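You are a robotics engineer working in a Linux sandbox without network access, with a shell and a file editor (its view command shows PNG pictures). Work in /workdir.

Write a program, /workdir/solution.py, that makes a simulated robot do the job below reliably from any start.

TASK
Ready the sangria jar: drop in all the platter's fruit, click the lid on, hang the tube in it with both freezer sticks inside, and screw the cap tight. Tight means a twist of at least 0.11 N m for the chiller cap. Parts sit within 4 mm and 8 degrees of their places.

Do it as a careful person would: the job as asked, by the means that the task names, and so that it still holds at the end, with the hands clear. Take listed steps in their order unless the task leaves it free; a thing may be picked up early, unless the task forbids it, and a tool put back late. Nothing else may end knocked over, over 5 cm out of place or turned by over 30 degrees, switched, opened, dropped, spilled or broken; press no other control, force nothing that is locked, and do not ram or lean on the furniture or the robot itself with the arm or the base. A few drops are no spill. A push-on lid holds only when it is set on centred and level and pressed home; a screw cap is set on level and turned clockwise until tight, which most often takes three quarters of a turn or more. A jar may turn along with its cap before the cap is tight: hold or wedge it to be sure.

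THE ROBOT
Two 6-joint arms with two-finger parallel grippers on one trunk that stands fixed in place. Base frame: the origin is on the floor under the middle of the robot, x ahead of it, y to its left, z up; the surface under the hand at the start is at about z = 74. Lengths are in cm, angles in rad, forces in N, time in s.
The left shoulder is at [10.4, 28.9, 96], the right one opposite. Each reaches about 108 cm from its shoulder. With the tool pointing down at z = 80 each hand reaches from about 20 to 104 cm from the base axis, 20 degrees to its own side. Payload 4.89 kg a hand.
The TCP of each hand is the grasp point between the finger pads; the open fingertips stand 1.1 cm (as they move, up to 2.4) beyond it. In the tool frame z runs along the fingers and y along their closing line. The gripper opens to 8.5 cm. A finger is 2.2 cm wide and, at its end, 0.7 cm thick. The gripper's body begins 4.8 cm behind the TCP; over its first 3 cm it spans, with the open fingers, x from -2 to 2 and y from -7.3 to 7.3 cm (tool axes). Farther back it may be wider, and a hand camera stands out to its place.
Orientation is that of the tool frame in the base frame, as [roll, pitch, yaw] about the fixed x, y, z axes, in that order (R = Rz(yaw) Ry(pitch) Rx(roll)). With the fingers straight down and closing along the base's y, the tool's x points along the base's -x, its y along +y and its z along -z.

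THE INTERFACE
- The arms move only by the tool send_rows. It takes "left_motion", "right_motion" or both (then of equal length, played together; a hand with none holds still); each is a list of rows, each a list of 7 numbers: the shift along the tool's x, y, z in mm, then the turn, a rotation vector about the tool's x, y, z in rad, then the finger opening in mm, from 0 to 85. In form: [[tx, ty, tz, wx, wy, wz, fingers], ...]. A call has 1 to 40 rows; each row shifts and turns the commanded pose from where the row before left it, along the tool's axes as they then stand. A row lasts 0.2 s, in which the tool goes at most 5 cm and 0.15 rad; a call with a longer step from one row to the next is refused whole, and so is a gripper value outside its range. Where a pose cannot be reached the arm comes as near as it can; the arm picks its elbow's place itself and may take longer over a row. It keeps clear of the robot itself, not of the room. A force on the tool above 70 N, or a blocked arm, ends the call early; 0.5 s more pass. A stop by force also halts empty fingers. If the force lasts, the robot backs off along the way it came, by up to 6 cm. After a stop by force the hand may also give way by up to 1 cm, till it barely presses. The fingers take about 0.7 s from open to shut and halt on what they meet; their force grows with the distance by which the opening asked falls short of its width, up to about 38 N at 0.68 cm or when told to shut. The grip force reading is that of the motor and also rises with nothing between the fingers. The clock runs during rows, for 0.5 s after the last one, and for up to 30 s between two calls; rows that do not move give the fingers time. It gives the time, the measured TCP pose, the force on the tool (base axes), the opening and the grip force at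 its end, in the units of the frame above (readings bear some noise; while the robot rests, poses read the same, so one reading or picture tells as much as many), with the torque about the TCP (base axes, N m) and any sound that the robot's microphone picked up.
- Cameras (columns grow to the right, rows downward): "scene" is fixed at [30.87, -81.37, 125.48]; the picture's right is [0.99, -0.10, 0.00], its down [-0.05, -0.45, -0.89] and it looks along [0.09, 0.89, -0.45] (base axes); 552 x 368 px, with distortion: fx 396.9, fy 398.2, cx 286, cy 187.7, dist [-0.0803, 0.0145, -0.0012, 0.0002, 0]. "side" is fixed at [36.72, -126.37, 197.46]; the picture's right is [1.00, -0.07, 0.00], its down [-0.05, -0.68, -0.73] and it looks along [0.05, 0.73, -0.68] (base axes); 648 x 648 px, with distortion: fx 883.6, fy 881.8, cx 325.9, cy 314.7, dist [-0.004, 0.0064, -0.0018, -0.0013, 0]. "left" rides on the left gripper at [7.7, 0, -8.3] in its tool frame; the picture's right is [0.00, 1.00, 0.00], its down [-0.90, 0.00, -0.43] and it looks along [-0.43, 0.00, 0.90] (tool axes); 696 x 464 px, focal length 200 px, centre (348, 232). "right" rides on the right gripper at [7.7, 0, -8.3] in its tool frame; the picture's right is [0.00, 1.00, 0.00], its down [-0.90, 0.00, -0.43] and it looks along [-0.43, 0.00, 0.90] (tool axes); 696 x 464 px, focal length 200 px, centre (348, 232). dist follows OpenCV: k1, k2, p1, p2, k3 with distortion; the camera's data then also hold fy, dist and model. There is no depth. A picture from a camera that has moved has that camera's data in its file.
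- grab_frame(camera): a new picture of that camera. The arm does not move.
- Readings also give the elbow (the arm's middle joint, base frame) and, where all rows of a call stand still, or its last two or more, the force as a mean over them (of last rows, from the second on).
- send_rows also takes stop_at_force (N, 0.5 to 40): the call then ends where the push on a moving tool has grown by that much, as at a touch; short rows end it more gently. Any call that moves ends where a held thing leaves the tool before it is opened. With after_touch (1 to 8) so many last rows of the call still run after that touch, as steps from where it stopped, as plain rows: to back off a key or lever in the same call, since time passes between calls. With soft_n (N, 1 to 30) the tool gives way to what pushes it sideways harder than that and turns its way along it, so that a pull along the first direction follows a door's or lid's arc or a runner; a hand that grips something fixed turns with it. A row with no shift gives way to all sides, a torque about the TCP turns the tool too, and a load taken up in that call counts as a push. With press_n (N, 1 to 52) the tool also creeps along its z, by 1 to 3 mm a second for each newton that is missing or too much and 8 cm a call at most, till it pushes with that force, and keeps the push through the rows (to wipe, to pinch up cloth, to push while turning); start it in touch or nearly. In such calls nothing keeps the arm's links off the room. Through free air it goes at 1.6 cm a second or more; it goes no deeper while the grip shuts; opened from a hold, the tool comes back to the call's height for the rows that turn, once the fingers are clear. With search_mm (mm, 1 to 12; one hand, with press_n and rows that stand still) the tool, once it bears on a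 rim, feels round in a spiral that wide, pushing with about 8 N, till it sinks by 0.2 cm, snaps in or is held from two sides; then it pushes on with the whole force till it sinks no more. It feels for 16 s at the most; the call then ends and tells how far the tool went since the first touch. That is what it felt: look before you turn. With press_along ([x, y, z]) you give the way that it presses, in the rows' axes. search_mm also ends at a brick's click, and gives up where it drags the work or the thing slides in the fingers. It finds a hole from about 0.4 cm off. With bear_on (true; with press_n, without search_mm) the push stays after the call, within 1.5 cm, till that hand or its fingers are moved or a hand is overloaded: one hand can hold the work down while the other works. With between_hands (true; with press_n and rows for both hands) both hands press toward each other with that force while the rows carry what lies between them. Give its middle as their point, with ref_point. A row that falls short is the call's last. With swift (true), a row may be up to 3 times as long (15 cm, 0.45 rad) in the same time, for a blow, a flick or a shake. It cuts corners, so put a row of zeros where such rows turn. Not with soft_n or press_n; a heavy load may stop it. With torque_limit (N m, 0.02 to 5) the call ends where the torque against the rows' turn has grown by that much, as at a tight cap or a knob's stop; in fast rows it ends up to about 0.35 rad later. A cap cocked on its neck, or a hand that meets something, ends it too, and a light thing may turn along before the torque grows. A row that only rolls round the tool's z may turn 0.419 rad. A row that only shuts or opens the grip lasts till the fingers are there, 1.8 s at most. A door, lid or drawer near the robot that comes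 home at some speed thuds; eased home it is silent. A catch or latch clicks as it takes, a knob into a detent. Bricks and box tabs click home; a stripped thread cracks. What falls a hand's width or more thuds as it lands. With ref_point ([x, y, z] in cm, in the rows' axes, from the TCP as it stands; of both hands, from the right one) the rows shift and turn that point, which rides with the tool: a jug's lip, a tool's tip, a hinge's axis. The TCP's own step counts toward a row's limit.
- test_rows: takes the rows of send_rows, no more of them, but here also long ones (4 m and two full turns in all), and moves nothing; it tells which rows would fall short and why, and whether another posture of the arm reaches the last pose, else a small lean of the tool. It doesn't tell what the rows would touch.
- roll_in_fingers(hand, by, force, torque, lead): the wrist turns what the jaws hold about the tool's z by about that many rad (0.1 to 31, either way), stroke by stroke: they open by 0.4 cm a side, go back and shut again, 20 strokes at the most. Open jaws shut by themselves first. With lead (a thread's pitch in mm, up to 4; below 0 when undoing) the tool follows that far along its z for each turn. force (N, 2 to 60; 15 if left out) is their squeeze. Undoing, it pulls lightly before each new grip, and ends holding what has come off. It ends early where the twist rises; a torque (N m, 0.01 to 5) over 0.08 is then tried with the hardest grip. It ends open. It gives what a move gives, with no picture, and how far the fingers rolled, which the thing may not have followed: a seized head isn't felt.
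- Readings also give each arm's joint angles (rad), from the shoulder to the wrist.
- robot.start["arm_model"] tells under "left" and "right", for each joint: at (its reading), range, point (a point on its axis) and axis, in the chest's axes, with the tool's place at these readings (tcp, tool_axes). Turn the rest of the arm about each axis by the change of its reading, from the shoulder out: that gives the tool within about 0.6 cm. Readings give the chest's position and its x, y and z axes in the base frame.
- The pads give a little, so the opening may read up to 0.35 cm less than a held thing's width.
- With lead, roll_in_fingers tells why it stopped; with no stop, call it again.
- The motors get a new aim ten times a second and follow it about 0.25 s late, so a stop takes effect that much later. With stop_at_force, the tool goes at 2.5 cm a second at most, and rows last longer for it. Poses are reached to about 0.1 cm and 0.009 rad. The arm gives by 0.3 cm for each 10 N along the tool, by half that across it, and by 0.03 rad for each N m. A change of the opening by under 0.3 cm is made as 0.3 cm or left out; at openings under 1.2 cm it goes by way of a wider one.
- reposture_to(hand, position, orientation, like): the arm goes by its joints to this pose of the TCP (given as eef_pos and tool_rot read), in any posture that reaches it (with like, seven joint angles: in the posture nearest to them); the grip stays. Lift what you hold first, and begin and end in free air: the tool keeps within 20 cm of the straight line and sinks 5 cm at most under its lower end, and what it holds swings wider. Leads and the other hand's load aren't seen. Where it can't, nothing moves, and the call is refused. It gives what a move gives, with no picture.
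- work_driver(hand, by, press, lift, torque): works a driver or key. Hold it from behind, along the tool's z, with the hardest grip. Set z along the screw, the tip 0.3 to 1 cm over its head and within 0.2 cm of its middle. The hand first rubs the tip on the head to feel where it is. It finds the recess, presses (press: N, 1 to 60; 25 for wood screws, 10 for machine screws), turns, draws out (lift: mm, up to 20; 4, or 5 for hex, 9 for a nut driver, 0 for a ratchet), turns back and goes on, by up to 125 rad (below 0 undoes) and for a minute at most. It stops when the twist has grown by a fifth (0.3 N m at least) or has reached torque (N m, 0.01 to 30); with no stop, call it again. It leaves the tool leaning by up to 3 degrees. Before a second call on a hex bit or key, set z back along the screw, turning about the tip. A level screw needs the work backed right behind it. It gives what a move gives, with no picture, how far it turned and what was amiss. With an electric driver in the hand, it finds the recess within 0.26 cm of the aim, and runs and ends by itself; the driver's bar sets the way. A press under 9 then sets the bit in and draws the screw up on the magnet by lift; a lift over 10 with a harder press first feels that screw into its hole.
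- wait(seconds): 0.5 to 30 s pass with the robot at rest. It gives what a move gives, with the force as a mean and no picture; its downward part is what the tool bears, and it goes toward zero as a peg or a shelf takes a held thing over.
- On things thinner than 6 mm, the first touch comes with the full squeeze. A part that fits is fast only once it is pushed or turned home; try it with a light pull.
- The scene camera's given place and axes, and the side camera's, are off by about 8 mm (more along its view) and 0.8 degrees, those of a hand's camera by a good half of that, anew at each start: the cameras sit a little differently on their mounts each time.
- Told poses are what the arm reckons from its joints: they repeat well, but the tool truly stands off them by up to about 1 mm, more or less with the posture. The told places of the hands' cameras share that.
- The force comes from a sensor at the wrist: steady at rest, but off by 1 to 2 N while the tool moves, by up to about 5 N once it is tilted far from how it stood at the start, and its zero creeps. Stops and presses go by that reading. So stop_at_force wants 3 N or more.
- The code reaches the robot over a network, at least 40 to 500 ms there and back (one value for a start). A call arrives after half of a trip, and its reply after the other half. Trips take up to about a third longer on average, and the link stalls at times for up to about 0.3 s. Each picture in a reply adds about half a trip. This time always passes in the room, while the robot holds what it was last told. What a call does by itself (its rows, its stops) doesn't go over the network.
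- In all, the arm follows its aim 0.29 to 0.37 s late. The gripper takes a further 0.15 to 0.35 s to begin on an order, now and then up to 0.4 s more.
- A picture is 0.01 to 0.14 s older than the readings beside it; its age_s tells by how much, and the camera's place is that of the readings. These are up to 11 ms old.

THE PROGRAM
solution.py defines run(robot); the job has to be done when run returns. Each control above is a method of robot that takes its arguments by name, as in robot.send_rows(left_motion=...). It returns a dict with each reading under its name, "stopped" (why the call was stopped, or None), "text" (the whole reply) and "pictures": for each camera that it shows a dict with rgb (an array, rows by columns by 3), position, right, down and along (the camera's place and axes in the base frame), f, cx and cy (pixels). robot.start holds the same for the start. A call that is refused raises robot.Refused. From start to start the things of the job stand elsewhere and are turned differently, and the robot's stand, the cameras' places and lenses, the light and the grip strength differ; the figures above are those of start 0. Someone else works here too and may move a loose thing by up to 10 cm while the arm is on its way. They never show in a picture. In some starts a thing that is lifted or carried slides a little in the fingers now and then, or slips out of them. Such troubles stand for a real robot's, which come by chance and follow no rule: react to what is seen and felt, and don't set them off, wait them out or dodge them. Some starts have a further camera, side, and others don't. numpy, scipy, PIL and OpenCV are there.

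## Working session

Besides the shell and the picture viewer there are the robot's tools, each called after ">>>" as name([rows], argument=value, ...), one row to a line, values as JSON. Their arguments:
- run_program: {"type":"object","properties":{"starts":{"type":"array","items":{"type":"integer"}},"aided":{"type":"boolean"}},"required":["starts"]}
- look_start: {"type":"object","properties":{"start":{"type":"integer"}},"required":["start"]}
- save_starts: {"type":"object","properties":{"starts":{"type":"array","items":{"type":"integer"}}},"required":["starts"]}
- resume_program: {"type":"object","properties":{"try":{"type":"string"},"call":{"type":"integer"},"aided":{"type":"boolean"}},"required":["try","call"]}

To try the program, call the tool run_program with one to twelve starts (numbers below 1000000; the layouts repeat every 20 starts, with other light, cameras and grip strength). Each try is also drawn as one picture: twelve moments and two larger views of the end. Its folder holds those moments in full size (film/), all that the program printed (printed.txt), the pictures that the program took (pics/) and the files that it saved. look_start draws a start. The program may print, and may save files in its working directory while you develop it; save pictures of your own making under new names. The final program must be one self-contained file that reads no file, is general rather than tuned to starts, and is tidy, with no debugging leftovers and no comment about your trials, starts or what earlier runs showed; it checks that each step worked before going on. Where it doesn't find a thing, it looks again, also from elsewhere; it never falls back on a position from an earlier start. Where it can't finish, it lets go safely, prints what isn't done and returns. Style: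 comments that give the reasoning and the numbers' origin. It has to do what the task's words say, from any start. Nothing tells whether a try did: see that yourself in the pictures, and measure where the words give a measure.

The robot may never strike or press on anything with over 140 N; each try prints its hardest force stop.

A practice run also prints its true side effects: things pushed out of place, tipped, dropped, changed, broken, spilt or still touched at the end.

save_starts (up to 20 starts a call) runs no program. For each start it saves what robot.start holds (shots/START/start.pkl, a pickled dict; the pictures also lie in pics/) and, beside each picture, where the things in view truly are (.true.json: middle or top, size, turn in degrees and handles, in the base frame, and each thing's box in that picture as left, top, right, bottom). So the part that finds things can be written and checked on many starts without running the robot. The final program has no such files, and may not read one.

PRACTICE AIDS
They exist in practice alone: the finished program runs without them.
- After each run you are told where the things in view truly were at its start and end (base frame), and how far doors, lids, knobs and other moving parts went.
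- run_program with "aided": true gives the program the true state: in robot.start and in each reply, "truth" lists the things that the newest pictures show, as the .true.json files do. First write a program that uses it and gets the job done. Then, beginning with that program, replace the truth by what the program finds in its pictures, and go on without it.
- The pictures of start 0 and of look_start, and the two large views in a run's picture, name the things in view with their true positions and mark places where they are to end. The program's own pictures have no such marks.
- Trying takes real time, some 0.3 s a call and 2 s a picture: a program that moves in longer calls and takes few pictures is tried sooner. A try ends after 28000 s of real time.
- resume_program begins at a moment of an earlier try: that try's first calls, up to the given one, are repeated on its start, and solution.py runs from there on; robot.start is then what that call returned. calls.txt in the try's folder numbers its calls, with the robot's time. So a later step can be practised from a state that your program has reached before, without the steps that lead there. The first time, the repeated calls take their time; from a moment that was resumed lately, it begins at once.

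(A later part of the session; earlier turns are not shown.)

```bash
cd /workdir/dev; cat src/b_vision.py
```

```text
# --------------------------------------------------------------------------------------- sight

# The hand camera's place and its right, down and viewing axes in the tool frame, as specified.
CAMERA_AT = np.array([7.7, 0.0, -8.3])
CAMERA_AXES = turn([0, -np.arctan2(0.43, 0.903), 0]) @ turn([0, 0, np.pi / 2])
CLEAR_ROWS = 265  # the fingers never show above this row of the picture
CLOSE_ROWS = 345  # a thing between the fingers shows above this one
CELL = 0.15       # cell size of the plan views, about a pixel at 30 cm


class View:
    """A hand camera's picture, with the tool's pose and the camera's corrected mount."""

    def __init__(self, picture, position, rotation, mount, tint):
        self.position, self.rotation, self.mount, self.tint = position, rotation, mount, tint
        self.focal = picture["f"]
        self.centre = np.array([picture["cx"], picture["cy"]]) - 0.5
        rgb = cv2.GaussianBlur(picture["rgb"].astype(np.float32), (0, 0), 0.7)
        self.rgb = rgb = rgb / np.median(rgb[:CLEAR_ROWS])  # the table's brightness becomes 1
        red, green, blue = cv2.split(rgb)
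        grey = rgb.mean(axis=2)
        level = cv2.medianBlur(np.clip(grey * 64, 1, 255).astype(np.uint8), 11) / np.float32(64)
        self.channels = {
            "green": green - (red + blue) / 2 - np.maximum(rgb.max(axis=2) - green, 0),
            "blue": blue - red,
            "white": rgb.min(axis=2),
            "dark": 2 * rgb.min(axis=2) - 3 * rgb.max(axis=2),  # dark and colourless
            "line": np.abs(np.minimum(grey / level, 1.3) - 1),  # thin lines, dark or glinting
        }

    def camera(self, mount=None):
        """Place and axes of the camera; a mount is a shift and a turn from the specified ones."""
        mount = self.mount if mount is None else mount
        return (self.position + self.rotation @ (CAMERA_AT + mount[:3]),
                self.rotation @ CAMERA_AXES @ turn(mount[3:]))

    def project(self, points, mount=None):
        place, axes = self.camera(mount)
        local = (points - place) @ axes
        return local[..., :2] / np.maximum(local[..., 2:], 0.1) * self.focal + self.centre

    def shows(self, points, margin=0):
        pixel = self.project(points)
        limit = np.array([self.rgb.shape[1] - 1, CLEAR_ROWS])
        return ((pixel > margin) & (pixel < limit - margin)).all(axis=-1)

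    def sample(self, image, points):
        pixel = self.project(points).astype(np.float32)[None]
        return cv2.remap(image, pixel[..., 0], pixel[..., 1], cv2.INTER_LINEAR)[0]

    def plan(self, image, z, window, rows, pad):
        """The level plane at z seen from above, with pad cells round it; NaN where not seen."""
        place, axes = self.camera()
        x0, x1, y0, y1 = window
        lens = np.array([[self.focal, 0, self.centre[0]], [0, self.focal, self.centre[1]],
                         [0, 0, 1]])
        cells = np.array([[0, CELL, x0 - pad * CELL - place[0]],
                          [CELL, 0, y0 - pad * CELL - place[1]], [0, 0, z - place[2]]])
        size = (round((y1 - y0) / CELL) + 2 * pad, round((x1 - x0) / CELL) + 2 * pad)
        return cv2.warpPerspective(image[:rows], lens @ axes.T @ cells, size,
                                   flags=cv2.INTER_LINEAR | cv2.WARP_INVERSE_MAP,
                                   borderValue=(np.nan,) * 3)

    def offsets(self, window):
        """x and y of a plan's cells, counted from the camera."""
        place = self.camera()[0]
        x = window[0] + np.arange(round((window[1] - window[0]) / CELL)) * CELL - place[0]
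        y = window[2] + np.arange(round((window[3] - window[2]) / CELL)) * CELL - place[1]
        return x.astype(np.float32)[:, None], y.astype(np.float32)[None, :]


def disc(radius):
    return cv2.getStructuringElement(cv2.MORPH_ELLIPSE, (2 * round(radius / CELL) + 1,) * 2)


def match_round(view, kind, z, window, rows):
    """For each cell: which share of the outline of an upright thing there shows, and is in view."""
    radius = max(r for r, _ in kind.rings)
    heights = [h for r, h in kind.rings if r == radius]
    gap = 0.35  # an edge is sampled this far to either side
    pad = int((radius + gap) / CELL) + 2
    low, high = (view.plan(view.channels[kind.channel], z + h, window, rows, pad)
                 for h in (heights[0], heights[-1]))
    x, y = view.offsets(window)

    def shifted(plan, direction, distance):
        i, j = np.rint(direction[:2] * distance / CELL).astype(int) + pad
        return plan[i:i + x.size, j:j + y.size]

    def edge(plan, direction):
        inner, outer = (shifted(plan, direction, radius + side * gap) for side in (-1, 1))
        if kind.channel == "line":
            return shifted(plan, direction, radius) - np.minimum(inner, outer)
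        if kind is not LID:  # the others are plain discs
            inner = np.minimum(inner, shifted(high, direction, 0.6 * radius))
        return inner - outer

    directions = around(32).astype(np.float32)
    score = seen = 0
    for n in directions:
        # The upper circle bounds the side away from the camera, the lower one the near side.
        step = np.where(x * n[0] + y * n[1] > 0, edge(high, n), edge(low, n))
        seen = seen + np.isfinite(step).astype(np.float32)
        score = score + np.nan_to_num(np.clip(step / kind.contrast, -1, 1))
    enough = seen > 0.6 * len(directions)
    return score / np.maximum(seen, 1) * enough, enough


def fruit_mask(view, z, window, rows):
    """Cells that show fruit (small, warm patches, redder or brighter than what is round them)."""
    pad = 20
    plan = view.plan(view.rgb / view.tint, z + 2.3, window, rows, pad)
    seen = np.isfinite(plan).all(axis=2)
    red, _, blue = cv2.split(np.log(np.clip(cv2.blur(np.nan_to_num(plan), (3, 3)), 0.1, 9)))

    def rise(channel):
        # The opening discounts the platter's corners, the median the gaps between shadows.
        level = np.clip(channel * 60 + 100, 0, 255).astype(np.uint8)
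        level[~seen] = 255
        ground = np.maximum(cv2.morphologyEx(level, cv2.MORPH_OPEN, disc(2.3)),
                            cv2.medianBlur(level, 51))
        return (level.astype(np.float32) - ground) / 60

    # Apple, the palest fruit, is 0.25 warmer than the table and 0.6 brighter than the platter.
    # Where the window's glare turns the platter white, little but its warmth is left.
    warmer = rise(red - blue) > np.where(red > 0.55, 0.12, 0.22)
    mask = (red - blue > 0.1) & (warmer | (rise(red) > 0.25)) & seen
    mask = cv2.morphologyEx(mask.astype(np.uint8), cv2.MORPH_CLOSE, disc(0.3))
    mask = cv2.morphologyEx(mask, cv2.MORPH_OPEN, disc(0.6))
    # Patches that are long, or run out of sight, are strips of something else.
    _, labels, boxes, _ = cv2.connectedComponentsWithStats(mask)
    inside = cv2.erode(seen.astype(np.uint8), disc(0.6), borderValue=0) > 0
    strips = np.r_[np.flatnonzero(boxes[:, 2:4].max(axis=1) > 9 / CELL), labels[~inside]]
    mask[np.isin(labels, strips)] = 0
    seen = cv2.erode(seen.astype(np.uint8), disc(2.0))
    return mask[pad:-pad, pad:-pad], seen[pad:-pad, pad:-pad] > 0


def match_fruit(view, _, z, window, rows):
    mask, seen = fruit_mask(view, z, window, rows)
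    return cv2.filter2D(mask.astype(np.float32), -1, disc(1.2) / disc(1.2).sum()), seen


def peaks(score, count, spacing):
    """The highest values of a plan and their cells."""
    for _ in range(count):
        cell = np.unravel_index(score.argmax(), score.shape)
        yield score[cell], cell
        cv2.circle(score, (int(cell[1]), int(cell[0])), int(spacing / CELL), -1, -1)


def search(views, kind, z, window, count=1, slack=0.6, rows=CLEAR_ROWS, leaflet=None):
    """The best places for a thing's foot at height z, as (score, foot), by all views together.

    Only a thing of the right height is at the same place in all views, give or take slack.
    """
    total = weight = 0
    for view in views:
        score, seen = (match_fruit if kind is FRUIT else match_round)(view, kind, z, window, rows)
        # Beyond about 50 degrees from the vertical, outlines get too flat to match.
        seen = seen & (np.hypot(*view.offsets(window)) < 1.3 * (view.camera()[0][2] - z - kind.height))
        total = total + cv2.dilate(score.astype(np.float32), disc(slack)) * seen
        weight = weight + seen
    score = (total / np.maximum(weight, min(2, len(views)))).astype(np.float32)
    if slack:
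        score = cv2.GaussianBlur(score, (0, 0), slack / CELL / 2)
    if leaflet:
        cells = np.stack(np.indices(score.shape), axis=-1) * CELL + window[::2]
        score[leaflet.covers(cells)] = 0
    return [(value, at_height(np.multiply(cell, CELL) + window[::2], z))
            for value, cell in peaks(score, count, 2.3)]  # no two things are nearer


def search_lying(views, kind, window, count=1):
    """The best places for a slim part on its side, as (score, thing).

    It is so flat that all views show it alike in a plan at the height of its axis.
    """
    channel, contrast, radius = SHANKS[kind]
    z, half, pad = TABLE + radius, kind.height / 2, 45
    wide = np.add(window, np.array([-1, 1, -1, 1]) * pad * CELL)
    total = weight = 0
    for view in views:
        plan = view.plan(view.channels[channel], z, wide, CLEAR_ROWS, 0)
        slant = np.hypot(*view.offsets(wide)) / (view.camera()[0][2] - z)
        trust = np.isfinite(plan) * np.clip(1.3 - slant, 0, 1)
        total, weight = total + np.nan_to_num(plan) * trust, weight + trust
    plan = cv2.blur((total / np.where(weight > 0, weight, np.nan)).astype(np.float32), (3, 3))

    def shifted(axis, along, across):
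        i, j = np.rint((along * axis + across * np.cross(UP, axis))[:2] / CELL).astype(int) + pad
        return plan[i:i - 2 * pad, j:j - 2 * pad]

    # Pairs of points (along, across) just inside and just outside its flanks and ends.
    pairs = [((along, side * (radius - 0.7)), (along, side * (radius + 0.5)))
             for along in np.linspace(0.6 - half, half - 0.6, 6) for side in (-1, 1)]
    pairs += [((end * (half - 0.6), across), (end * (half + 0.4), across))
              for end in (-1, 1) for across in (-0.4 * radius, 0.4 * radius)]
    axes = around(48)[:24]
    scores = np.array([cv2.GaussianBlur(np.mean([
        np.nan_to_num(np.clip((shifted(axis, *inner) - shifted(axis, *outer)) / contrast, -1, 1))
        for inner, outer in pairs], axis=0), (0, 0), 1.5) for axis in axes])
    found = []
    for score, cell in peaks(scores.max(axis=0), count, half):
        axis = axes[scores[:, cell[0], cell[1]].argmax()]
        # The head is the end at which steel, not shadow, shows beside the shank.
        widening = sum(end * (shifted(axis, end * (half - 0.7), side * (radius + 0.25))
                              - shifted(axis, end * (half - 2.2), side * (radius + 0.25)))[cell]
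                       for end in (-1, 1) for side in (-1, 1))
        axis = -axis if widening < 0 else axis
        middle = at_height(np.multiply(cell, CELL) + window[::2], z)
        found.append((score, Thing(kind, middle - half * axis, axis)))
        found[-1][1].widening = abs(widening) #dev
    return found


def find_leaflet(views, beyond):
    """The leaflet, by its foot: a long, light edge across the table, farther off than beyond."""
    window = (beyond, beyond + 45, -52, 52)
    total = weight = 0
    for view in views:
        plan = view.plan(view.channels["white"], TABLE, window, CLEAR_ROWS, 3)[:, 3:-3]
        step = np.clip((plan[6:] / (plan[:-6] + 1e-3) - 1) / 0.2, 0, 1)
        total = total + cv2.dilate(np.nan_to_num(step), np.ones((5, 1))) * np.isfinite(step)
        weight = weight + np.isfinite(step)
    edge = (total / np.maximum(weight, 1)).astype(np.float32)
    half, best = round(Leaflet.HALF_WIDTH / CELL), (0.5, None)
    for angle in np.arange(-0.24, 0.25, 0.02):
        rise = round(half * np.sin(angle))
        line = cv2.line(np.zeros((2 * abs(rise) + 1, 2 * half + 1), np.float32),
                        (0, abs(rise) + rise), (2 * half, abs(rise) - rise), 1)
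        score = cv2.filter2D(edge, -1, line / line.sum(), borderType=cv2.BORDER_CONSTANT)
        if score.max() > best[0]:
            cell = np.unravel_index(score.argmax(), score.shape)
            best = score.max(), Leaflet(np.multiply(cell, CELL) + window[::2], angle)
    note('leaflet', *best) #dev
    return best[1]


def outline(view, points, count=80):
    """Evenly spaced points on the outline of a convex body, and its outward normals there."""
    pixels = view.project(points)
    first = cv2.convexHull(pixels.astype(np.float32), returnPoints=False)[:, 0]
    second = np.roll(first, -1)
    sides = pixels[second] - pixels[first]
    run = np.r_[0, np.cumsum(np.linalg.norm(sides, axis=1))]
    k, part = np.divmod(np.interp((np.arange(count) + 0.5) / count * run[-1], run,
                                  np.arange(len(run))), 1)
    k, part = k.astype(int), part[:, None]
    return (points[first[k]] * (1 - part) + points[second[k]] * part,
            unit(sides[k, ::-1] * [1, -1]))


def edges(view, channel, pixels, normals, reach):
    """How far along each normal the strongest edge lies (px), and how strong it is."""
    steps = np.arange(-reach - 1.5, reach + 1.51, 0.25)
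    grid = (pixels[:, None] + steps[None, :, None] * normals[:, None]).astype(np.float32)
    values = cv2.remap(view.channels[channel], grid[..., 0], grid[..., 1], cv2.INTER_CUBIC,
                       borderValue=np.nan)
    response = np.nan_to_num(values[:, 6:-6] if channel == "line"
                             else values[:, :-12] - values[:, 12:])
    best = response.argmax(axis=1)
    k = np.clip(best, 1, response.shape[1] - 2)
    before, peak, after = (response[np.arange(len(k)), k + d] for d in (-1, 0, 1))
    vertex = 0.125 * (before - after) / np.minimum(before - 2 * peak + after, -1e-9)
    return steps[6:-6][k] + np.clip(vertex, -0.25, 0.25), peak * (best == k)


def fit(view, thing, freedoms, reaches=(4, 3, 2, 2)):
    """Fit a thing's outline to a picture; gives the moved thing and the share of edge that fits.

    Each row of freedoms is a likely shift and turn (about the head). The outline may also grow
    evenly, which takes up what blur does to an edge.
    """
    kind, freedoms = thing.kind, np.asarray(freedoms, float)
    length = kind.rings[-1][1]
    across = np.linalg.svd(thing.axis[None])[2][1:]
    body = np.concatenate([around(60)[:, :2] @ across * r + thing.axis * (h - length)
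                           for r, h in kind.rings])
    head = thing.foot + thing.axis * length
    amounts = np.zeros(len(freedoms) + 1)
    prior = np.diag([1.0] * len(freedoms) + [4.0])
    for reach in reaches:
        motion = amounts[:-1] @ freedoms
        pivot = head + motion[:3]
        points, normals = outline(view, body @ turn(motion[3:]).T + pivot)
        pixels = view.project(points)
        off, strength = edges(view, kind.channel, pixels + amounts[-1] * normals, normals, reach)
        trust = np.clip(strength / kind.contrast, 0, 1) ** 2 * (strength > 0.4 * kind.contrast)
        moved = [view.project(points + 1e-3 * (f[:3] + np.cross(f[3:], points - pivot)))
                 for f in freedoms]
        slopes = np.stack([((m - pixels) * normals).sum(axis=1) / 1e-3 for m in moved]
                          + [np.ones(len(points))], axis=1)
        change = np.zeros_like(amounts)
        for n in range(1, 7):  # reweighted least squares, ever less tolerant of stray edges
            weight = trust / (1 + ((off - slopes @ change) / max(0.4, reach / n)) ** 2)
            change = np.linalg.solve(slopes.T @ (slopes * weight[:, None]) + prior,
                                     slopes.T @ (weight * off) - prior @ amounts)
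        amounts += change
    motion = amounts[:-1] @ freedoms
    axis = turn(motion[3:]) @ thing.axis
    share = np.mean((trust > 0.25) & (np.abs(off - slopes @ change) < 1))
    return Thing(kind, head + motion[:3] - axis * length, axis), share


SLIDING = 5 * np.eye(6)[:2]  # freedoms of a thing that stands on something level


def locate(view, thing, span=1.5, rows=CLEAR_ROWS, least=0.5):
    """The thing as this picture shows it within span of where it was, or None."""
    score, foot = search([view], thing.kind, thing.foot[2], square(thing.foot, span),
                         slack=0, rows=rows)[0]
    if score < least:
        return None
    if thing.kind is not FRUIT:
        found, share = fit(view, Thing(thing.kind, foot), SLIDING)
        note('   locate', thing.kind.name, score, share, found.foot) #dev
        return found if share >= least else None
    window = square(foot, 3.0)
    mask = fruit_mask(view, foot[2], window, rows)[0]
    middle = len(mask) // 2
    near = cv2.circle(np.zeros_like(mask), (middle, middle), round(2.3 / CELL), 1, -1)
    edge = max(cv2.findContours(mask & near, cv2.RETR_EXTERNAL, cv2.CHAIN_APPROX_NONE)[0],
               key=cv2.contourArea)
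    edge = edge[:, 0, ::-1] * CELL + [window[0], window[2]]
    return Thing(FRUIT, at_height(edge.mean(axis=0), foot[2]), outline=edge)


def calibrate(views, things, mount):
    """Correct a camera's mount, in place, until its views agree on where the things are."""
    heads = np.array([UP * thing.kind.rings[-1][1] for thing in things])
    feet = np.array([thing.foot for thing in things])
    for span in (2.0, 0.8):
        sightings = []
        for view in views:
            for i, thing in enumerate(things):
                if view.shows(feet[i] + heads[i], margin=15):
                    found = locate(view, Thing(thing.kind, feet[i]), span)
                    if found:
                        sightings.append((view, i, view.project(found.foot + heads[i])))

        def misfit(x):
            points = np.c_[x[6:].reshape(-1, 2), feet[:, 2]] + heads
            # Against 0.3 px of noise, a mount is off by about 0.5 cm and 0.01 rad.
            return np.concatenate([view.project(points[i], x[:6]) - pixel
                                   for view, i, pixel in sightings]
                                  + [0.3 * x[:3] / 0.5, 0.3 * x[3:6] / 0.01,
                                     0.01 * (x[6:] - feet[:, :2].ravel())])

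        result = least_squares(misfit, np.r_[mount, feet[:, :2].ravel()], loss="cauchy",
                               f_scale=span / 2, x_scale="jac")
        mount[:], feet[:, :2] = result.x[:6], result.x[6:].reshape(-1, 2)
    errors = np.linalg.norm(result.fun[:2 * len(sightings)].reshape(-1, 2), axis=1)
    note('calibrated', mount[:3], np.degrees(mount[3:]), np.bincount([i for _, i, _ in sightings]), np.percentile(errors, [50, 90]), np.sum(errors < 0.8)) #dev
    return np.sum(errors < 0.8)
```

```bash
cd /workdir/dev; cat src/c_arm.py; cat src/z_shim.py
```

```text
# -------------------------------------------------------------------------------------- motion

TRAVEL = 102.0   # TCP height at which the fingers and short parts pass over the finished jar
SURVEY = 111.0   # TCP height for looking over the table; a held tube passes the jar, too
TOUCH = 5.0      # N; well over the wrist sensor's noise in motion
WRIST = 2.9      # the wrist rolls 3.05 to either side of the arm's plane


def attitude(yaw, pitch=0.0):
    """Tool axes: at 0, 0 the fingers point down and the camera is on the robot's side.

    Pitch lifts the fingers toward the heading, away from the camera; they always close level.
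    """
    return turn(UP * yaw) @ turn([0, -pitch, 0]) @ np.diag([-1.0, 1.0, -1.0])


class Arm:
    def __init__(self, robot, side):
        self.robot, self.side = robot, side
        self.sign = 1 if side == "left" else -1
        joints = np.array(robot.start["arm_model"][side]["point"])
        self.base = joints[0] + robot.start["chest position"]
        self.offset = apart(joints[0], joints[1])  # of the arm's plane from its first axis
        self.mount, self.tint = np.zeros(6), np.ones(3, np.float32)
        self.opening, self.yaw = 85.0, 0.0
        self.held = None  # the thing in the fingers, in tool axes
        self.read(robot.start)

    def read(self, reply):
        self.reply = reply
        self.position = np.array(reply[self.side + "_eef_pos"], float)
        self.rotation = Rotation.from_euler("xyz", reply[self.side + "_tool_rot"]).as_matrix()
        self.width = reply[self.side + "_width"]
        self.squeeze = reply[self.side + "_finger_force"]
        self.push = reply[self.side + "_wrist_force"][2]  # upward, on the tool
        self.twist = reply[self.side + "_moment"][2]      # on the tool, against a clockwise turn
        yaw = np.arctan2(-self.rotation[0, 1], self.rotation[1, 1])
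        plane = self.plane(self.position)
        self.yaw = plane + (yaw - plane + np.pi) % (2 * np.pi) - np.pi
        self.pitch = np.arctan2(self.rotation[:, 2] @ heading(self.yaw), -self.rotation[2, 2])

    def plane(self, point):
        """Heading of the arm's plane with the TCP over this point: the wrist's middle yaw."""
        x, y = point[:2] - self.base[:2]
        return np.arctan2(y, x) + self.sign * np.arcsin(self.offset / max(np.hypot(x, y), 20))

    def rows(self, target, yaw, pitch, step=4.0):
        count = int(np.ceil(max(np.linalg.norm(target - self.position) / step, 1,
                                (np.hypot(yaw - self.yaw, pitch - self.pitch)) / 0.13)))
        shift = (target - self.position) / count * 10
        rows, before = [], self.rotation
        for done in np.arange(1, count + 1) / count:
            after = attitude(self.yaw + done * (yaw - self.yaw),
                             self.pitch + done * (pitch - self.pitch))
            rows.append([*(before.T @ shift), *Rotation.from_matrix(before.T @ after).as_rotvec()])
            before = after
        return rows

    def send(self, rows, **options):
        """Play rows (without the opening); gives why they were stopped, or None."""
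        rows = [[*map(float, row), float(self.opening)] for row in rows]
        for i in range(0, len(rows), 40):
            self.read(self.robot.send_rows(**{self.side + "_motion": rows[i:i + 40]}, **options))
            if self.reply["stopped"]:
                break
        if self.held and self.width < 1.0:
            self.held = None
            raise Trouble("it slipped out of the fingers")
        return self.reply["stopped"]

    def move(self, target, yaw=None, pitch=None, within=0.5):
        """Go straight to a pose through free air, correcting until it is reached."""
        yaw = self.yaw if yaw is None else yaw
        pitch = self.pitch if pitch is None else pitch
        for _ in range(3):
            stopped = self.send(self.rows(target, yaw, pitch))
            if stopped:
                raise Trouble(stopped)
            error = np.linalg.norm(target - self.position)
            if error < within:
                break
        if error > 0.5 or abs(yaw - self.yaw) + abs(pitch - self.pitch) > 0.05:
            raise Trouble(f"the {self.side} hand does not reach {target.round(1)}")

    def rise(self, z=TRAVEL):
        if self.position[2] < z - 0.5:
            self.move(at_height(self.position, z))

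    def travel(self, target, yaw=0.0, pitch=0.0):
        """Go up, then across."""
        self.rise(min(target[2], SURVEY))
        self.move(target, yaw, pitch)

    def lower(self, target, step=1.0):
        """Go slowly toward a point and stop at a touch; tells whether something was touched."""
        return bool(self.send(self.rows(target, self.yaw, self.pitch, step), stop_at_force=TOUCH))

    def grip(self, opening):
        self.opening = min(opening, 85.0)
        self.send([np.zeros(6)])

    def release(self, margin=15.0):
        self.held = None
        self.grip(max(self.opening, self.width * 10 + margin))

    def settle(self):
        self.read(self.robot.wait(seconds=0.5))

    def look(self):
        self.settle()  # or the picture would not match the readings
        picture = self.robot.grab_frame(camera=self.side)["pictures"][self.side]
        return View(picture, self.position, self.rotation, self.mount, self.tint)

    def hold(self, thing):
        self.held = Thing(thing.kind, self.rotation.T @ (thing.foot - self.position),
                          self.rotation.T @ thing.axis)

    def load(self):
        """The held thing in the base frame."""
        return Thing(self.held.kind, self.position + self.rotation @ self.held.foot,
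                     self.rotation @ self.held.axis)


def hand_points(opening):
    """Points on the hand in the tool frame, about 1 cm apart, for a finger opening in cm."""
    half = opening / 2
    # The fingers ride on 5.7 cm links, so their tips advance as they close.
    tip = np.sqrt(5.71 ** 2 - (half - 0.49) ** 2) - 3.25
    # Cross-sections (z, x from, x to, y to either side): tips, fingers, links and body.
    sections = [(tip, -1.1, 1.1, half + 0.8), (tip - 1.0, -1.1, 1.1, half + 1.3),
                (tip - 3.6, -1.1, 1.1, half + 1.4), (tip - 4.5, -1.9, 1.9, half + 3.2),
                (-5.2, -1.9, 1.9, max(half + 3.2, 6.2)), (-7.3, -1.9, 1.9, max(half + 3.2, 6.9)),
                (-8.5, -5.5, 9.9, 2.2), (-12.0, -5.5, 9.9, 2.2), (-10.5, -3.5, 3.5, 3.5),
                (-15.0, -3.8, 3.8, 3.8), (-20.0, -7.0, 7.0, 7.0), (-28.0, -8.0, 8.0, 8.0)]
    return np.array([(x, y, z) for z, x0, x1, side in sections
                     for x in np.linspace(x0, x1, int(x1 - x0) + 1)
                     for y in np.linspace(-side, side, int(2 * side) + 1)])


def clearance(points, thing):
    """The least gap between a thing and points that come straight down to where they are."""
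    kind = thing.kind
    if kind is JAR:
        # Belly, shoulder and neck with the lid's flange; then the lid's neck with tube and cap.
        radius = np.interp(points[:, 2] - TABLE, [10.5, 15.0, 18.5, 18.6], [6.55, 4.9, 4.9, 2.7])
        return np.maximum(apart(points, thing.foot) - radius, points[:, 2] - TABLE - 23).min()
    spine = thing.foot + np.linspace(0, kind.height, 5)[:, None] * thing.axis
    top = spine[:, 2].max() + kind.radius * np.hypot(*thing.axis[:2])
    return np.maximum(apart(points[:, None], spine).min(axis=1) - kind.radius,
                      points[:, 2] - top).min()




import pickle, traceback, sys
np.set_printoptions(precision=2, suppress=True, linewidth=200)
_log = open('log.txt', 'w'); _t = [0]
def _f(x):
    if isinstance(x, (float, np.floating)): return '%.2f' % x
    if isinstance(x, tuple): return '(' + ' '.join(map(_f, x)) + ')'
    return str(x)
def note(*a): print('%.0f' % _t[0], *map(_f, a), file=_log, flush=True)
class Spy:
    def __init__(s, r): s.r = r; s.start = r.start; s.Refused = r.Refused; s.last = r.start; s.n = 0; s.calls = 0
    def __getattr__(s, name):
        def call(**k):
            r = getattr(s.r, name)(**k); s.calls += 1
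            who = [f.name for f in traceback.extract_stack()[-6:-1] if f.name not in ('send', 'call', '<genexpr>')]
            if name == 'grab_frame':
                r2 = dict(r); r2['state'] = {a: b for a, b in s.last.items() if a.startswith(('left', 'right'))}
                pickle.dump(r2, open(f'snap_{s.n:03d}_{who[-2]}.pkl', 'wb')); note('  > pic', s.n, who[-2]); s.n += 1
            elif name == 'test_rows': note('  > test', r)
            else:
                s.last = r; _t[0] = r['time']
                if name != 'wait':
                    h = 'left' if 'left_motion' in k or k.get('hand') == 'left' else 'right'
                    note('  > #%d' % s.calls, '.'.join(who[-3:]), h[0], r[h + '_eef_pos'], np.round(r[h + '_tool_rot'], 3).tolist(), 'w', r[h + '_width'], r[h + '_finger_force'], 'F', r[h + '_wrist_force'], 'M', r[h + '_moment'][2], r.get('heard') or '', ('STOP ' + r['stopped']) if r['stopped'] else '')
            return r
        return call
_run = run
_print = print
def print(*a, **k):
    if 'file' not in k: note('PRINT', *a)
    _print(*a, **k)
def run(robot):
    try: _run(Spy(robot))
    except Exception: note('EXC', traceback.format_exc()); _print(traceback.format_exc()[-700:])
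```

```bash
cd /workdir/dev; cat src/d_job.py
```

```text
# ------------------------------------------------------------------------------------- the job

# The least score of all views together at which a thing counts as found.
FOUND = {JAR: 0.55, LID: 0.65, TUBE: 0.72, STICK: 0.65, CAP: 0.65, FRUIT: 0.6}
# TCP x, y and yaw from which the left hand sees its half of the table; the right one mirrors it.
LOOKOUTS = ((44, 32, 0.0), (66, 28, 0.0), (68, 2, 0.0), (55, 12, -0.9), (44, 0, 0.0))
TWIST = 0.2  # N m for the cap: the task's 0.11 with a margin, yet too little to spin the pressed jar


class Job:
    def __init__(self, robot):
        self.left, self.right = Arm(robot, "left"), Arm(robot, "right")
        self.arm = None     # the arm at work; the other one is parked
        self.jar = self.leaflet = self.platter = None
        self.wanted = {**PARTS, FRUIT: 0}  # how many of each kind are still to go in
        self.loose = []     # those of them that have been found
        self.source = None  # where the held thing stood
        self.searches = 0
        self.fresh = True   # nothing has been touched since the last search
        self.foreign = []   # fruit-like things that are not the platter's

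    # Looking

    def use(self, arm):
        if arm is not self.arm:
            self.park(self.other(arm))
            self.arm = arm

    def other(self, arm):
        return self.left if arm is self.right else self.right

    @staticmethod
    def park(arm):
        arm.rise()
        arm.move(np.array([36.0, 38.0 * arm.sign, 112.0]), 0.0, 0.0)

    def sweep(self, arm, shift=0.0):
        """Pictures of the arm's half of the table; a shift gives other points of view."""
        self.use(arm)
        views = []
        for x, y, yaw in LOOKOUTS:
            arm.travel(np.array([x - shift, (y + shift) * arm.sign, SURVEY]),
                       (yaw + shift / 20) * arm.sign)
            views.append(arm.look())
        return views

    def find(self, views, kind, count, z=TABLE, window=WORK_AREA):
        found = search(views, kind, z, window, count + 1, leaflet=self.leaflet) #dev
        note('find', kind.name, *[f for f in found if f[0] > .3]) #dev
        found = search(views, kind, z, window, count, leaflet=self.leaflet)
        return [Thing(kind, foot) for score, foot in found if score > FOUND[kind]]

    def find_parts(self, views):
        return [part for kind in PARTS if self.wanted[kind]
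                for part in self.find(views, kind, self.wanted[kind])]

    def find_fruit(self, views, window=WORK_AREA):
        """Fruit outside the jar, but for what was never the platter's."""
        return [piece for piece in self.find(views, FRUIT, 24, window=window)
                if apart(piece.foot, self.jar.foot) > JAR.radius
                and all(apart(piece.foot, other.foot) > 5 for other in self.foreign)]

    def prepare(self, arm):
        """Calibrate the arm's camera; gives its pictures of the table."""
        for shift in (0.0, 4.0, -4.0):
            views = self.sweep(arm, shift)
            jar = self.find(views, JAR, 1)
            if not jar:
                continue
            self.jar = jar = jar[0]
            self.leaflet = self.leaflet or find_leaflet(views, jar.foot[0] + JAR.radius)
            marks = [jar] + self.find_parts(views)
            # Close views from all round, of the high rim and the low parts, fix the mount.
            close = []
            for roll in (-1.9, -0.6, 0.6, 1.9):
                arm.travel(at_height(jar.foot, TRAVEL - 2), arm.plane(jar.foot) + roll)
                close.append(arm.look())
            jar_stayed = sum(bool(locate(view, jar, 2.0)) for view in close) >= 3
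            if jar_stayed and calibrate(views + close, marks, arm.mount) >= 16:
                # The table is grey: its colour round the things is the camera's colour cast.
                spots = np.concatenate([thing.foot + 6 * around(24) for thing in marks])
                tint = np.median(np.concatenate([view.sample(view.rgb, spots)[view.shows(spots)]
                                                 for view in views]), axis=0)
                arm.tint[:] = tint / tint.mean()
                return views
        raise Trouble(f"the {arm.side} camera could not be calibrated")

    def survey(self):
        views = self.prepare(self.right) + self.prepare(self.left)
        self.leaflet = find_leaflet(views, self.jar.foot[0] + JAR.radius) or self.leaflet
        self.loose = self.find_parts(views)
        # The platter is where most fruit-like things lie together.
        fruit = self.find_fruit(views)
        if not fruit:
            raise Trouble("no fruit is to be seen")
        group = max(([b for b in fruit if apart(a.foot, b.foot) < 25] for a in fruit), key=len)
        self.foreign = [piece for piece in fruit if piece not in group]
        self.platter = np.mean([piece.foot for piece in group], axis=0)
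        self.loose += self.fruit_on_platter()
        self.wanted[FRUIT] = len(self.of_kind(FRUIT))

    def fruit_on_platter(self):
        """Seen from straight above, the platter does not mirror the window."""
        self.use(self.left)
        views = []
        for offset in ([1, 0, 0], [7, -4, 0], [7, 5, 0]):
            self.arm.travel(at_height(self.platter + offset, TRAVEL + 3))
            views.append(self.arm.look())
        return self.find_fruit(views, square(self.platter, 18))

    def of_kind(self, kind):
        return [thing for thing in self.loose if thing.kind is kind]

    def take_stock(self):
        """Search the table anew, from other points of view, for all that is still to go in."""
        self.searches += 1
        self.inspect_jar()
        on_platter = self.fruit_on_platter() if self.wanted[FRUIT] else []
        views = []
        for arm in (self.arm, self.other(self.arm)):
            views += self.sweep(arm, (0.0, 3.0, -3.0)[self.searches % 3])
            self.loose = self.find_parts(views) + on_platter
            if len(on_platter) < self.wanted[FRUIT]:
                self.loose += [piece for piece in self.find_fruit(views)
                               if all(apart(piece.foot, p.foot) > 4 for p in on_platter)]
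            if all(len(self.of_kind(kind)) >= count for kind, count in self.wanted.items()):
                break
        self.fresh = True

    def jar_top(self):
        """What shows of the jar's mouth: its rim, or later the lid."""
        return self.jar if self.wanted[LID] else self.seat(LID)

    def seat(self, kind):
        return Thing(kind, at_height(self.jar.foot, TABLE + kind.seat))

    def inspect_jar(self, z=TRAVEL):
        """Look straight down on the jar, following it if it was moved; gives the picture."""
        arm = self.arm
        for attempt in range(5):
            # Heading across the arm, the TCP can stand beside the jar without reaching farther.
            yaw = arm.plane(self.jar.foot) + 1.2 * arm.sign
            arm.travel(at_height(self.jar.foot + 7 * heading(yaw), z), yaw)
            view, top = arm.look(), self.jar_top()
            found = locate(view, top)
            if found:
                self.jar = Thing(JAR, at_height(found.foot, TABLE))
                return view
            found = self.find(self.sweep(arm, 3.0 * (attempt % 3)), top.kind, 1, top.foot[2])
            if found:
                self.jar = Thing(JAR, at_height(found[0].foot, TABLE))
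        raise Trouble("the jar is not to be seen")

    def jar_below(self):
        """Whether the jar is still where it was, seen past the fingers."""
        found = locate(self.arm.look(), self.jar_top(), rows=CLOSE_ROWS, least=0.35)
        return bool(found) and apart(found.foot, self.jar.foot) < 0.35

    def on_jar(self, kind):
        """The next part of this kind, if it is seen in its place."""
        view, part = self.inspect_jar(), self.seat(kind)
        if kind is not STICK:
            return locate(view, part, 1.0)
        # The lower stick only shows as a blue sheen on the bore; the upper one fills it.
        mouth = self.seat(TUBE).foot + UP * TUBE.height
        spots = mouth + around(16) * (1.05 if self.wanted[STICK] == 2 else 0.3)
        red, _, blue = np.median(view.sample(view.rgb, spots), axis=0) / view.tint
        note('bore', self.wanted[STICK], red, blue) #dev
        return part if blue > 1.5 * red + (0.05 if self.wanted[STICK] == 2 else 0.4) else None

    def follow(self, view, thing, span=1.5, rows=CLEAR_ROWS):
        found = locate(view, thing, span, rows)
        if not found:
            raise Trouble(f"the {thing.kind.name} is not where it was")
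        return found

    # Picking up and carrying

    def choose_arm(self, thing):
        """The arm with the shorter reach to thing and jar; the one at work keeps a close case."""
        return min((self.left, self.right),
                   key=lambda arm: max(apart(thing.foot, arm.base), apart(self.jar.foot, arm.base))
                   - (8 if arm is self.arm else 0))

    def neighbours(self, thing, distance):
        on_table = thing.foot[2] == TABLE
        return [other for other in [self.jar] + self.loose
                if on_table and other is not thing and apart(other.foot, thing.foot) < distance]

    def plan_grip(self, thing, opening):
        """The yaw and pitch that keep the hand clear of everything else."""
        kind = thing.kind
        tcp = at_height(thing.foot, thing.foot[2] + kind.grip)
        hand = hand_points(opening / 10)
        others = self.neighbours(thing, 30)
        best = None
        for yaw in self.arm.plane(tcp) + np.arange(-WRIST, WRIST + 0.01, 0.1):
            points = hand @ attitude(yaw).T + tcp
            gap = min([clearance(points, other) for other in others]
                      + [self.leaflet.clearance(points) if self.leaflet else 1.5, 1.5])
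            cost = -gap + 0.1 * abs(yaw)
            if kind is FRUIT:  # a chunk sits best across its least width
                cost += np.ptp(thing.outline @ heading(yaw + np.pi / 2)[:2])
            if best is None or cost < best[0]:
                best = cost, gap, yaw
        note('grip plan', kind.name, best) #dev
        if best[1] < 0.2:
            raise Trouble(f"there is no room to grip the {kind.name}")
        return best[2], 0.0

    def pick(self, thing):
        kind = thing.kind
        self.use(self.choose_arm(thing))
        arm = self.arm
        arm.opening = opening = 10 * kind.width + 18
        arm.travel(at_height(thing.foot + [4, 0, 0], TRAVEL))
        view = arm.look()
        found = self.follow(view, thing, 2.0)
        thing.foot, thing.outline = found.foot, found.outline
        if not self.fresh:  # whatever has left its place may now be in the way
            for other in self.neighbours(thing, 16):
                if view.shows(other.foot + UP * other.kind.height, margin=40):
                    self.follow(view, self.jar_top() if other is self.jar else other, 2.0)
        self.fresh = False
        yaw, pitch = self.plan_grip(thing, opening)
        arm.move(at_height(thing.foot, TRAVEL - 2), yaw, pitch)
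        # Look again just over it: this is sharper, and it may have been moved meanwhile.
        if arm.lower(thing.foot + UP * (kind.grip + 6)):
            raise Trouble(f"the hand met something over the {kind.name}")
        found = self.follow(arm.look(), thing, 1.0, CLOSE_ROWS)
        if kind is not FRUIT:
            thing.foot = found.foot
        if arm.lower(thing.foot + UP * kind.grip):
            raise Trouble(f"the hand met something at the {kind.name}")
        if kind is FRUIT:
            self.grip_gently()
        else:
            thing.foot = self.follow(arm.look(), thing, 0.8, CLOSE_ROWS).foot
            arm.grip(0)
            if abs(arm.width - kind.width) > 0.45:
                raise Trouble(f"the fingers missed the {kind.name}")
        arm.hold(thing)
        arm.held.foot[1] = 0.0  # the fingers centre it
        self.loose.remove(thing)
        self.source = arm.position, arm.yaw, arm.pitch
        arm.rise(self.carry_height())

    def grip_gently(self):
        """Close in one go to 24 mm: about 12 N on a berry (28 mm), which bursts near 20 N.

        Asking for more is not gentler: jaws that halt about 1.5 mm short hunt, with 30 N.
        """
        arm = self.arm
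        for opening in (24, 20):
            arm.grip(opening)
            arm.settle()  # the motor's force also shows while the fingers move
            if arm.squeeze > 1.5:
                return
        raise Trouble("the fingers missed the fruit")

    def carry_height(self):
        return max(TRAVEL, TABLE + 23.5 + self.arm.held.kind.grip)

    def aim(self, z):
        """Bring the held part upright over the middle of the jar, its foot at height z."""
        arm = self.arm
        view = self.inspect_jar(self.carry_height())
        # It may have slid along the pads or swung between them.
        x, y, along = arm.rotation.T
        still = np.zeros(3)
        load, share = fit(view, arm.load(), [[*0.3 * x, *still], [*0.3 * y, *still],
                                             [*0.3 * along, *still], [*still, *0.03 * y]],
                          reaches=(8, 5, 3, 2, 2))
        note('in hand', load.kind.name, share, arm.rotation.T @ (load.foot - arm.position) - arm.held.foot, np.degrees(arm.rotation.T @ load.axis - arm.held.axis)) #dev
        if share < 0.4:
            raise Trouble(f"the {load.kind.name} sits badly in the fingers")
        arm.hold(load)
        pitch = arm.pitch + np.arcsin(load.axis @ heading(arm.yaw))
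        tcp = at_height(self.jar.foot, z) - attitude(arm.yaw, pitch) @ arm.held.foot
        arm.move(at_height(tcp, arm.position[2]), pitch=pitch)
        arm.move(tcp, pitch=pitch, within=0.03)

    def insert(self, start, end, allowed):
        """Lower the held part into the jar, its foot from start toward end (over the table).

        It is in if it gets below allowed; else it has met a rim, and is aimed anew.
        """
        arm = self.arm
        kind = arm.held.kind
        for _ in range(4):
            self.aim(TABLE + start)
            if kind is LID or self.jar_below():  # the lid hides the jar
                touched = arm.lower(arm.position + UP * (end - start), step=0.4)
                height = arm.load().foot[2] - TABLE
                note('insert', kind.name, touched, height, arm.reply[arm.side + '_wrist_force']) #dev
                if height < allowed and (touched or kind is STICK):
                    return
            arm.rise(self.carry_height())
        raise Trouble(f"the {kind.name} does not go in")

    # The steps

    def drop_in(self, piece):
        self.pick(piece)
        arm, number = self.arm, self.wanted[FRUIT]
        for _ in range(3):
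            self.inspect_jar()
            # Each piece falls a little off the middle, so no tower grows up to the tube's end.
            yaw = arm.yaw - arm.sign * 0.8 * (number % 4)
            spot = self.jar.foot + 1.2 * (-1) ** (number + number // 4) * heading(yaw)
            arm.move(at_height(spot, TABLE + JAR.height + 5.5), yaw)
            # The fingertips dip 2 cm into the mouth, so nothing can bounce off the rim.
            if not arm.lower(at_height(spot, TABLE + JAR.height + 0.4)) and self.jar_below():
                if arm.squeeze < 0.5:
                    arm.held = None
                    raise Trouble("the fruit slipped out of the fingers")
                arm.release(8)
                self.wanted[FRUIT] = max(number - 1, 0)
                return
        raise Trouble("the jar's mouth was missed")

    def fill(self):
        while self.of_kind(FRUIT):
            self.drop_in(min(self.of_kind(FRUIT), key=lambda p: apart(p.foot, self.jar.foot)))
        left = self.fruit_on_platter()
        if left:
            self.wanted[FRUIT] = max(self.wanted[FRUIT], len(left))
            raise Trouble("fruit is left on the platter")
        if self.wanted[FRUIT]:
            # A lost piece that no search of the table turns up has likely fallen into the jar.
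            if self.searches < 3:
                raise Trouble("a piece of fruit is unaccounted for")
            print("a piece of fruit that slipped is nowhere on the table; going on")
            self.wanted[FRUIT] = 0

    def put_lid(self):
        arm = self.arm
        self.insert(LID.seat + 2.2, LID.seat - 0.5, LID.seat + 0.8)
        arm.send([np.zeros(6)] * 8, press_n=35)
        note('lid press', arm.reply['heard'], arm.load().foot[2]) #dev
        # The arm gives by 0.4 mm for each newton: take that back, and 2 mm more as a light pull.
        arm.send([[0, 0, -0.1 * arm.push, 0, 0, 0]] * 4)
        slack = arm.push
        arm.send([[0, 0, -2 - 0.4 * slack, 0, 0, 0]])
        arm.settle()
        note('lid pull', slack, arm.push, arm.load().foot[2]) #dev
        if arm.push > -2.5 or arm.load().foot[2] > TABLE + LID.seat + 0.3:
            raise Trouble("the lid did not click home")
        arm.send([[0, 0, 2, 0, 0, 0]])

    def install(self, kind):
        """Fetch a part, put it in its place and see that it is there."""
        if not self.of_kind(kind):
            # It may have slipped right into place. A lid or cap that did is set on anew.
            part = self.on_jar(kind)
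            if not part:
                raise Trouble(f"the {kind.name} is not to be seen")
            if kind in (TUBE, STICK):
                self.wanted[kind] -= 1
                return
            self.loose.append(part)
        self.pick(min(self.of_kind(kind), key=lambda part: apart(part.foot, self.arm.base)))
        if kind is LID:
            self.put_lid()
        elif kind is TUBE:
            self.insert(21.2, TUBE.seat - 0.6, TUBE.seat + 0.4)
        elif kind is STICK:
            self.insert(22.6, 19.2, 19.6)
        else:
            self.insert(22.6, CAP.seat - 0.3, CAP.seat + 1.4)
        self.arm.release(12)
        self.wanted[kind] -= kind is LID  # from here on it is the lid that shows the jar's place
        if not self.on_jar(kind):
            raise Trouble(f"the {kind.name} is not in its place")
        self.wanted[kind] -= kind is not LID

    def screw_cap(self):
        """Turn the cap in strokes of 4 rad. Pressing on it keeps the jar from turning along."""
        arm = self.arm
        arm.opening = 10 * CAP.width + 15
        self.inspect_jar()
        z, yaw = TABLE + CAP.seat + CAP.grip + 0.6, arm.plane(self.jar.foot) + 2.0
        arm.move(at_height(self.jar.foot, TRAVEL), yaw)
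        if not self.jar_below() or arm.lower(at_height(self.jar.foot, z)):
            raise Trouble("the fingers missed the cap")
        for _ in range(6):
            arm.move(at_height(self.jar.foot, z), yaw, within=0.05)
            arm.grip(0)
            tight = arm.send([[0, 0, 0, 0, 0, 0.1]] * 40, press_n=10, torque_limit=0.2)
            z = arm.position[2]
            note('stroke', tight, arm.position, arm.yaw, arm.twist, arm.push) #dev
            if tight:
                break
            arm.release()
        # The stop springs back, so the twist is built up again in small steps and read at rest.
        for _ in range(12):
            arm.send([[0, 0, 0, 0, 0, 0.015]] + [np.zeros(6)] * 3, press_n=15)
            if arm.twist > TWIST:
                break
        twist = arm.twist
        note('twist', twist, arm.position, arm.push) #dev
        arm.release()
        view = self.inspect_jar()
        if twist <= TWIST or not locate(view, self.seat(CAP), 0.5):
            raise Trouble("the cap is not tight")

    # When a step fails

    def let_go(self):
        """Put back what is held, open the fingers and lift the hand clear."""
        arm = self.arm
        if arm.held:
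            place, yaw, pitch = self.source
            arm.travel(at_height(place, self.carry_height()), yaw, pitch)
            arm.lower(place - UP)
        arm.release()
        arm.rise()

    def persist(self, step, *arguments):
        """Try a step until it works, looking again after each failure; tells whether it did."""
        self.searches = 0
        for attempt in range(8):
            try:
                if attempt and self.arm:
                    self.let_go()
                    if self.platter is not None:
                        self.take_stock()
                step(*arguments)
                return True
            except (Trouble, self.left.robot.Refused) as trouble:
                print("trying again:", trouble)
        return False


def run(robot):
    job = Job(robot)
    steps = [("finding the things", job.survey), ("the fruit", job.fill),
             ("the lid", job.install, LID), ("the tube", job.install, TUBE),
             ("the first freezer stick", job.install, STICK),
             ("the second freezer stick", job.install, STICK),
             ("setting the cap on", job.install, CAP), ("tightening the cap", job.screw_cap)]
    while steps and job.persist(*steps[0][1:]):
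        steps.pop(0)
    try:
        job.let_go()
        job.park(job.arm)
    except (Trouble, robot.Refused) as trouble:
        print("the hand could not be parked:", trouble)
    print("not done: " + ", ".join(step[0] for step in steps) if steps else "the jar is ready")
```

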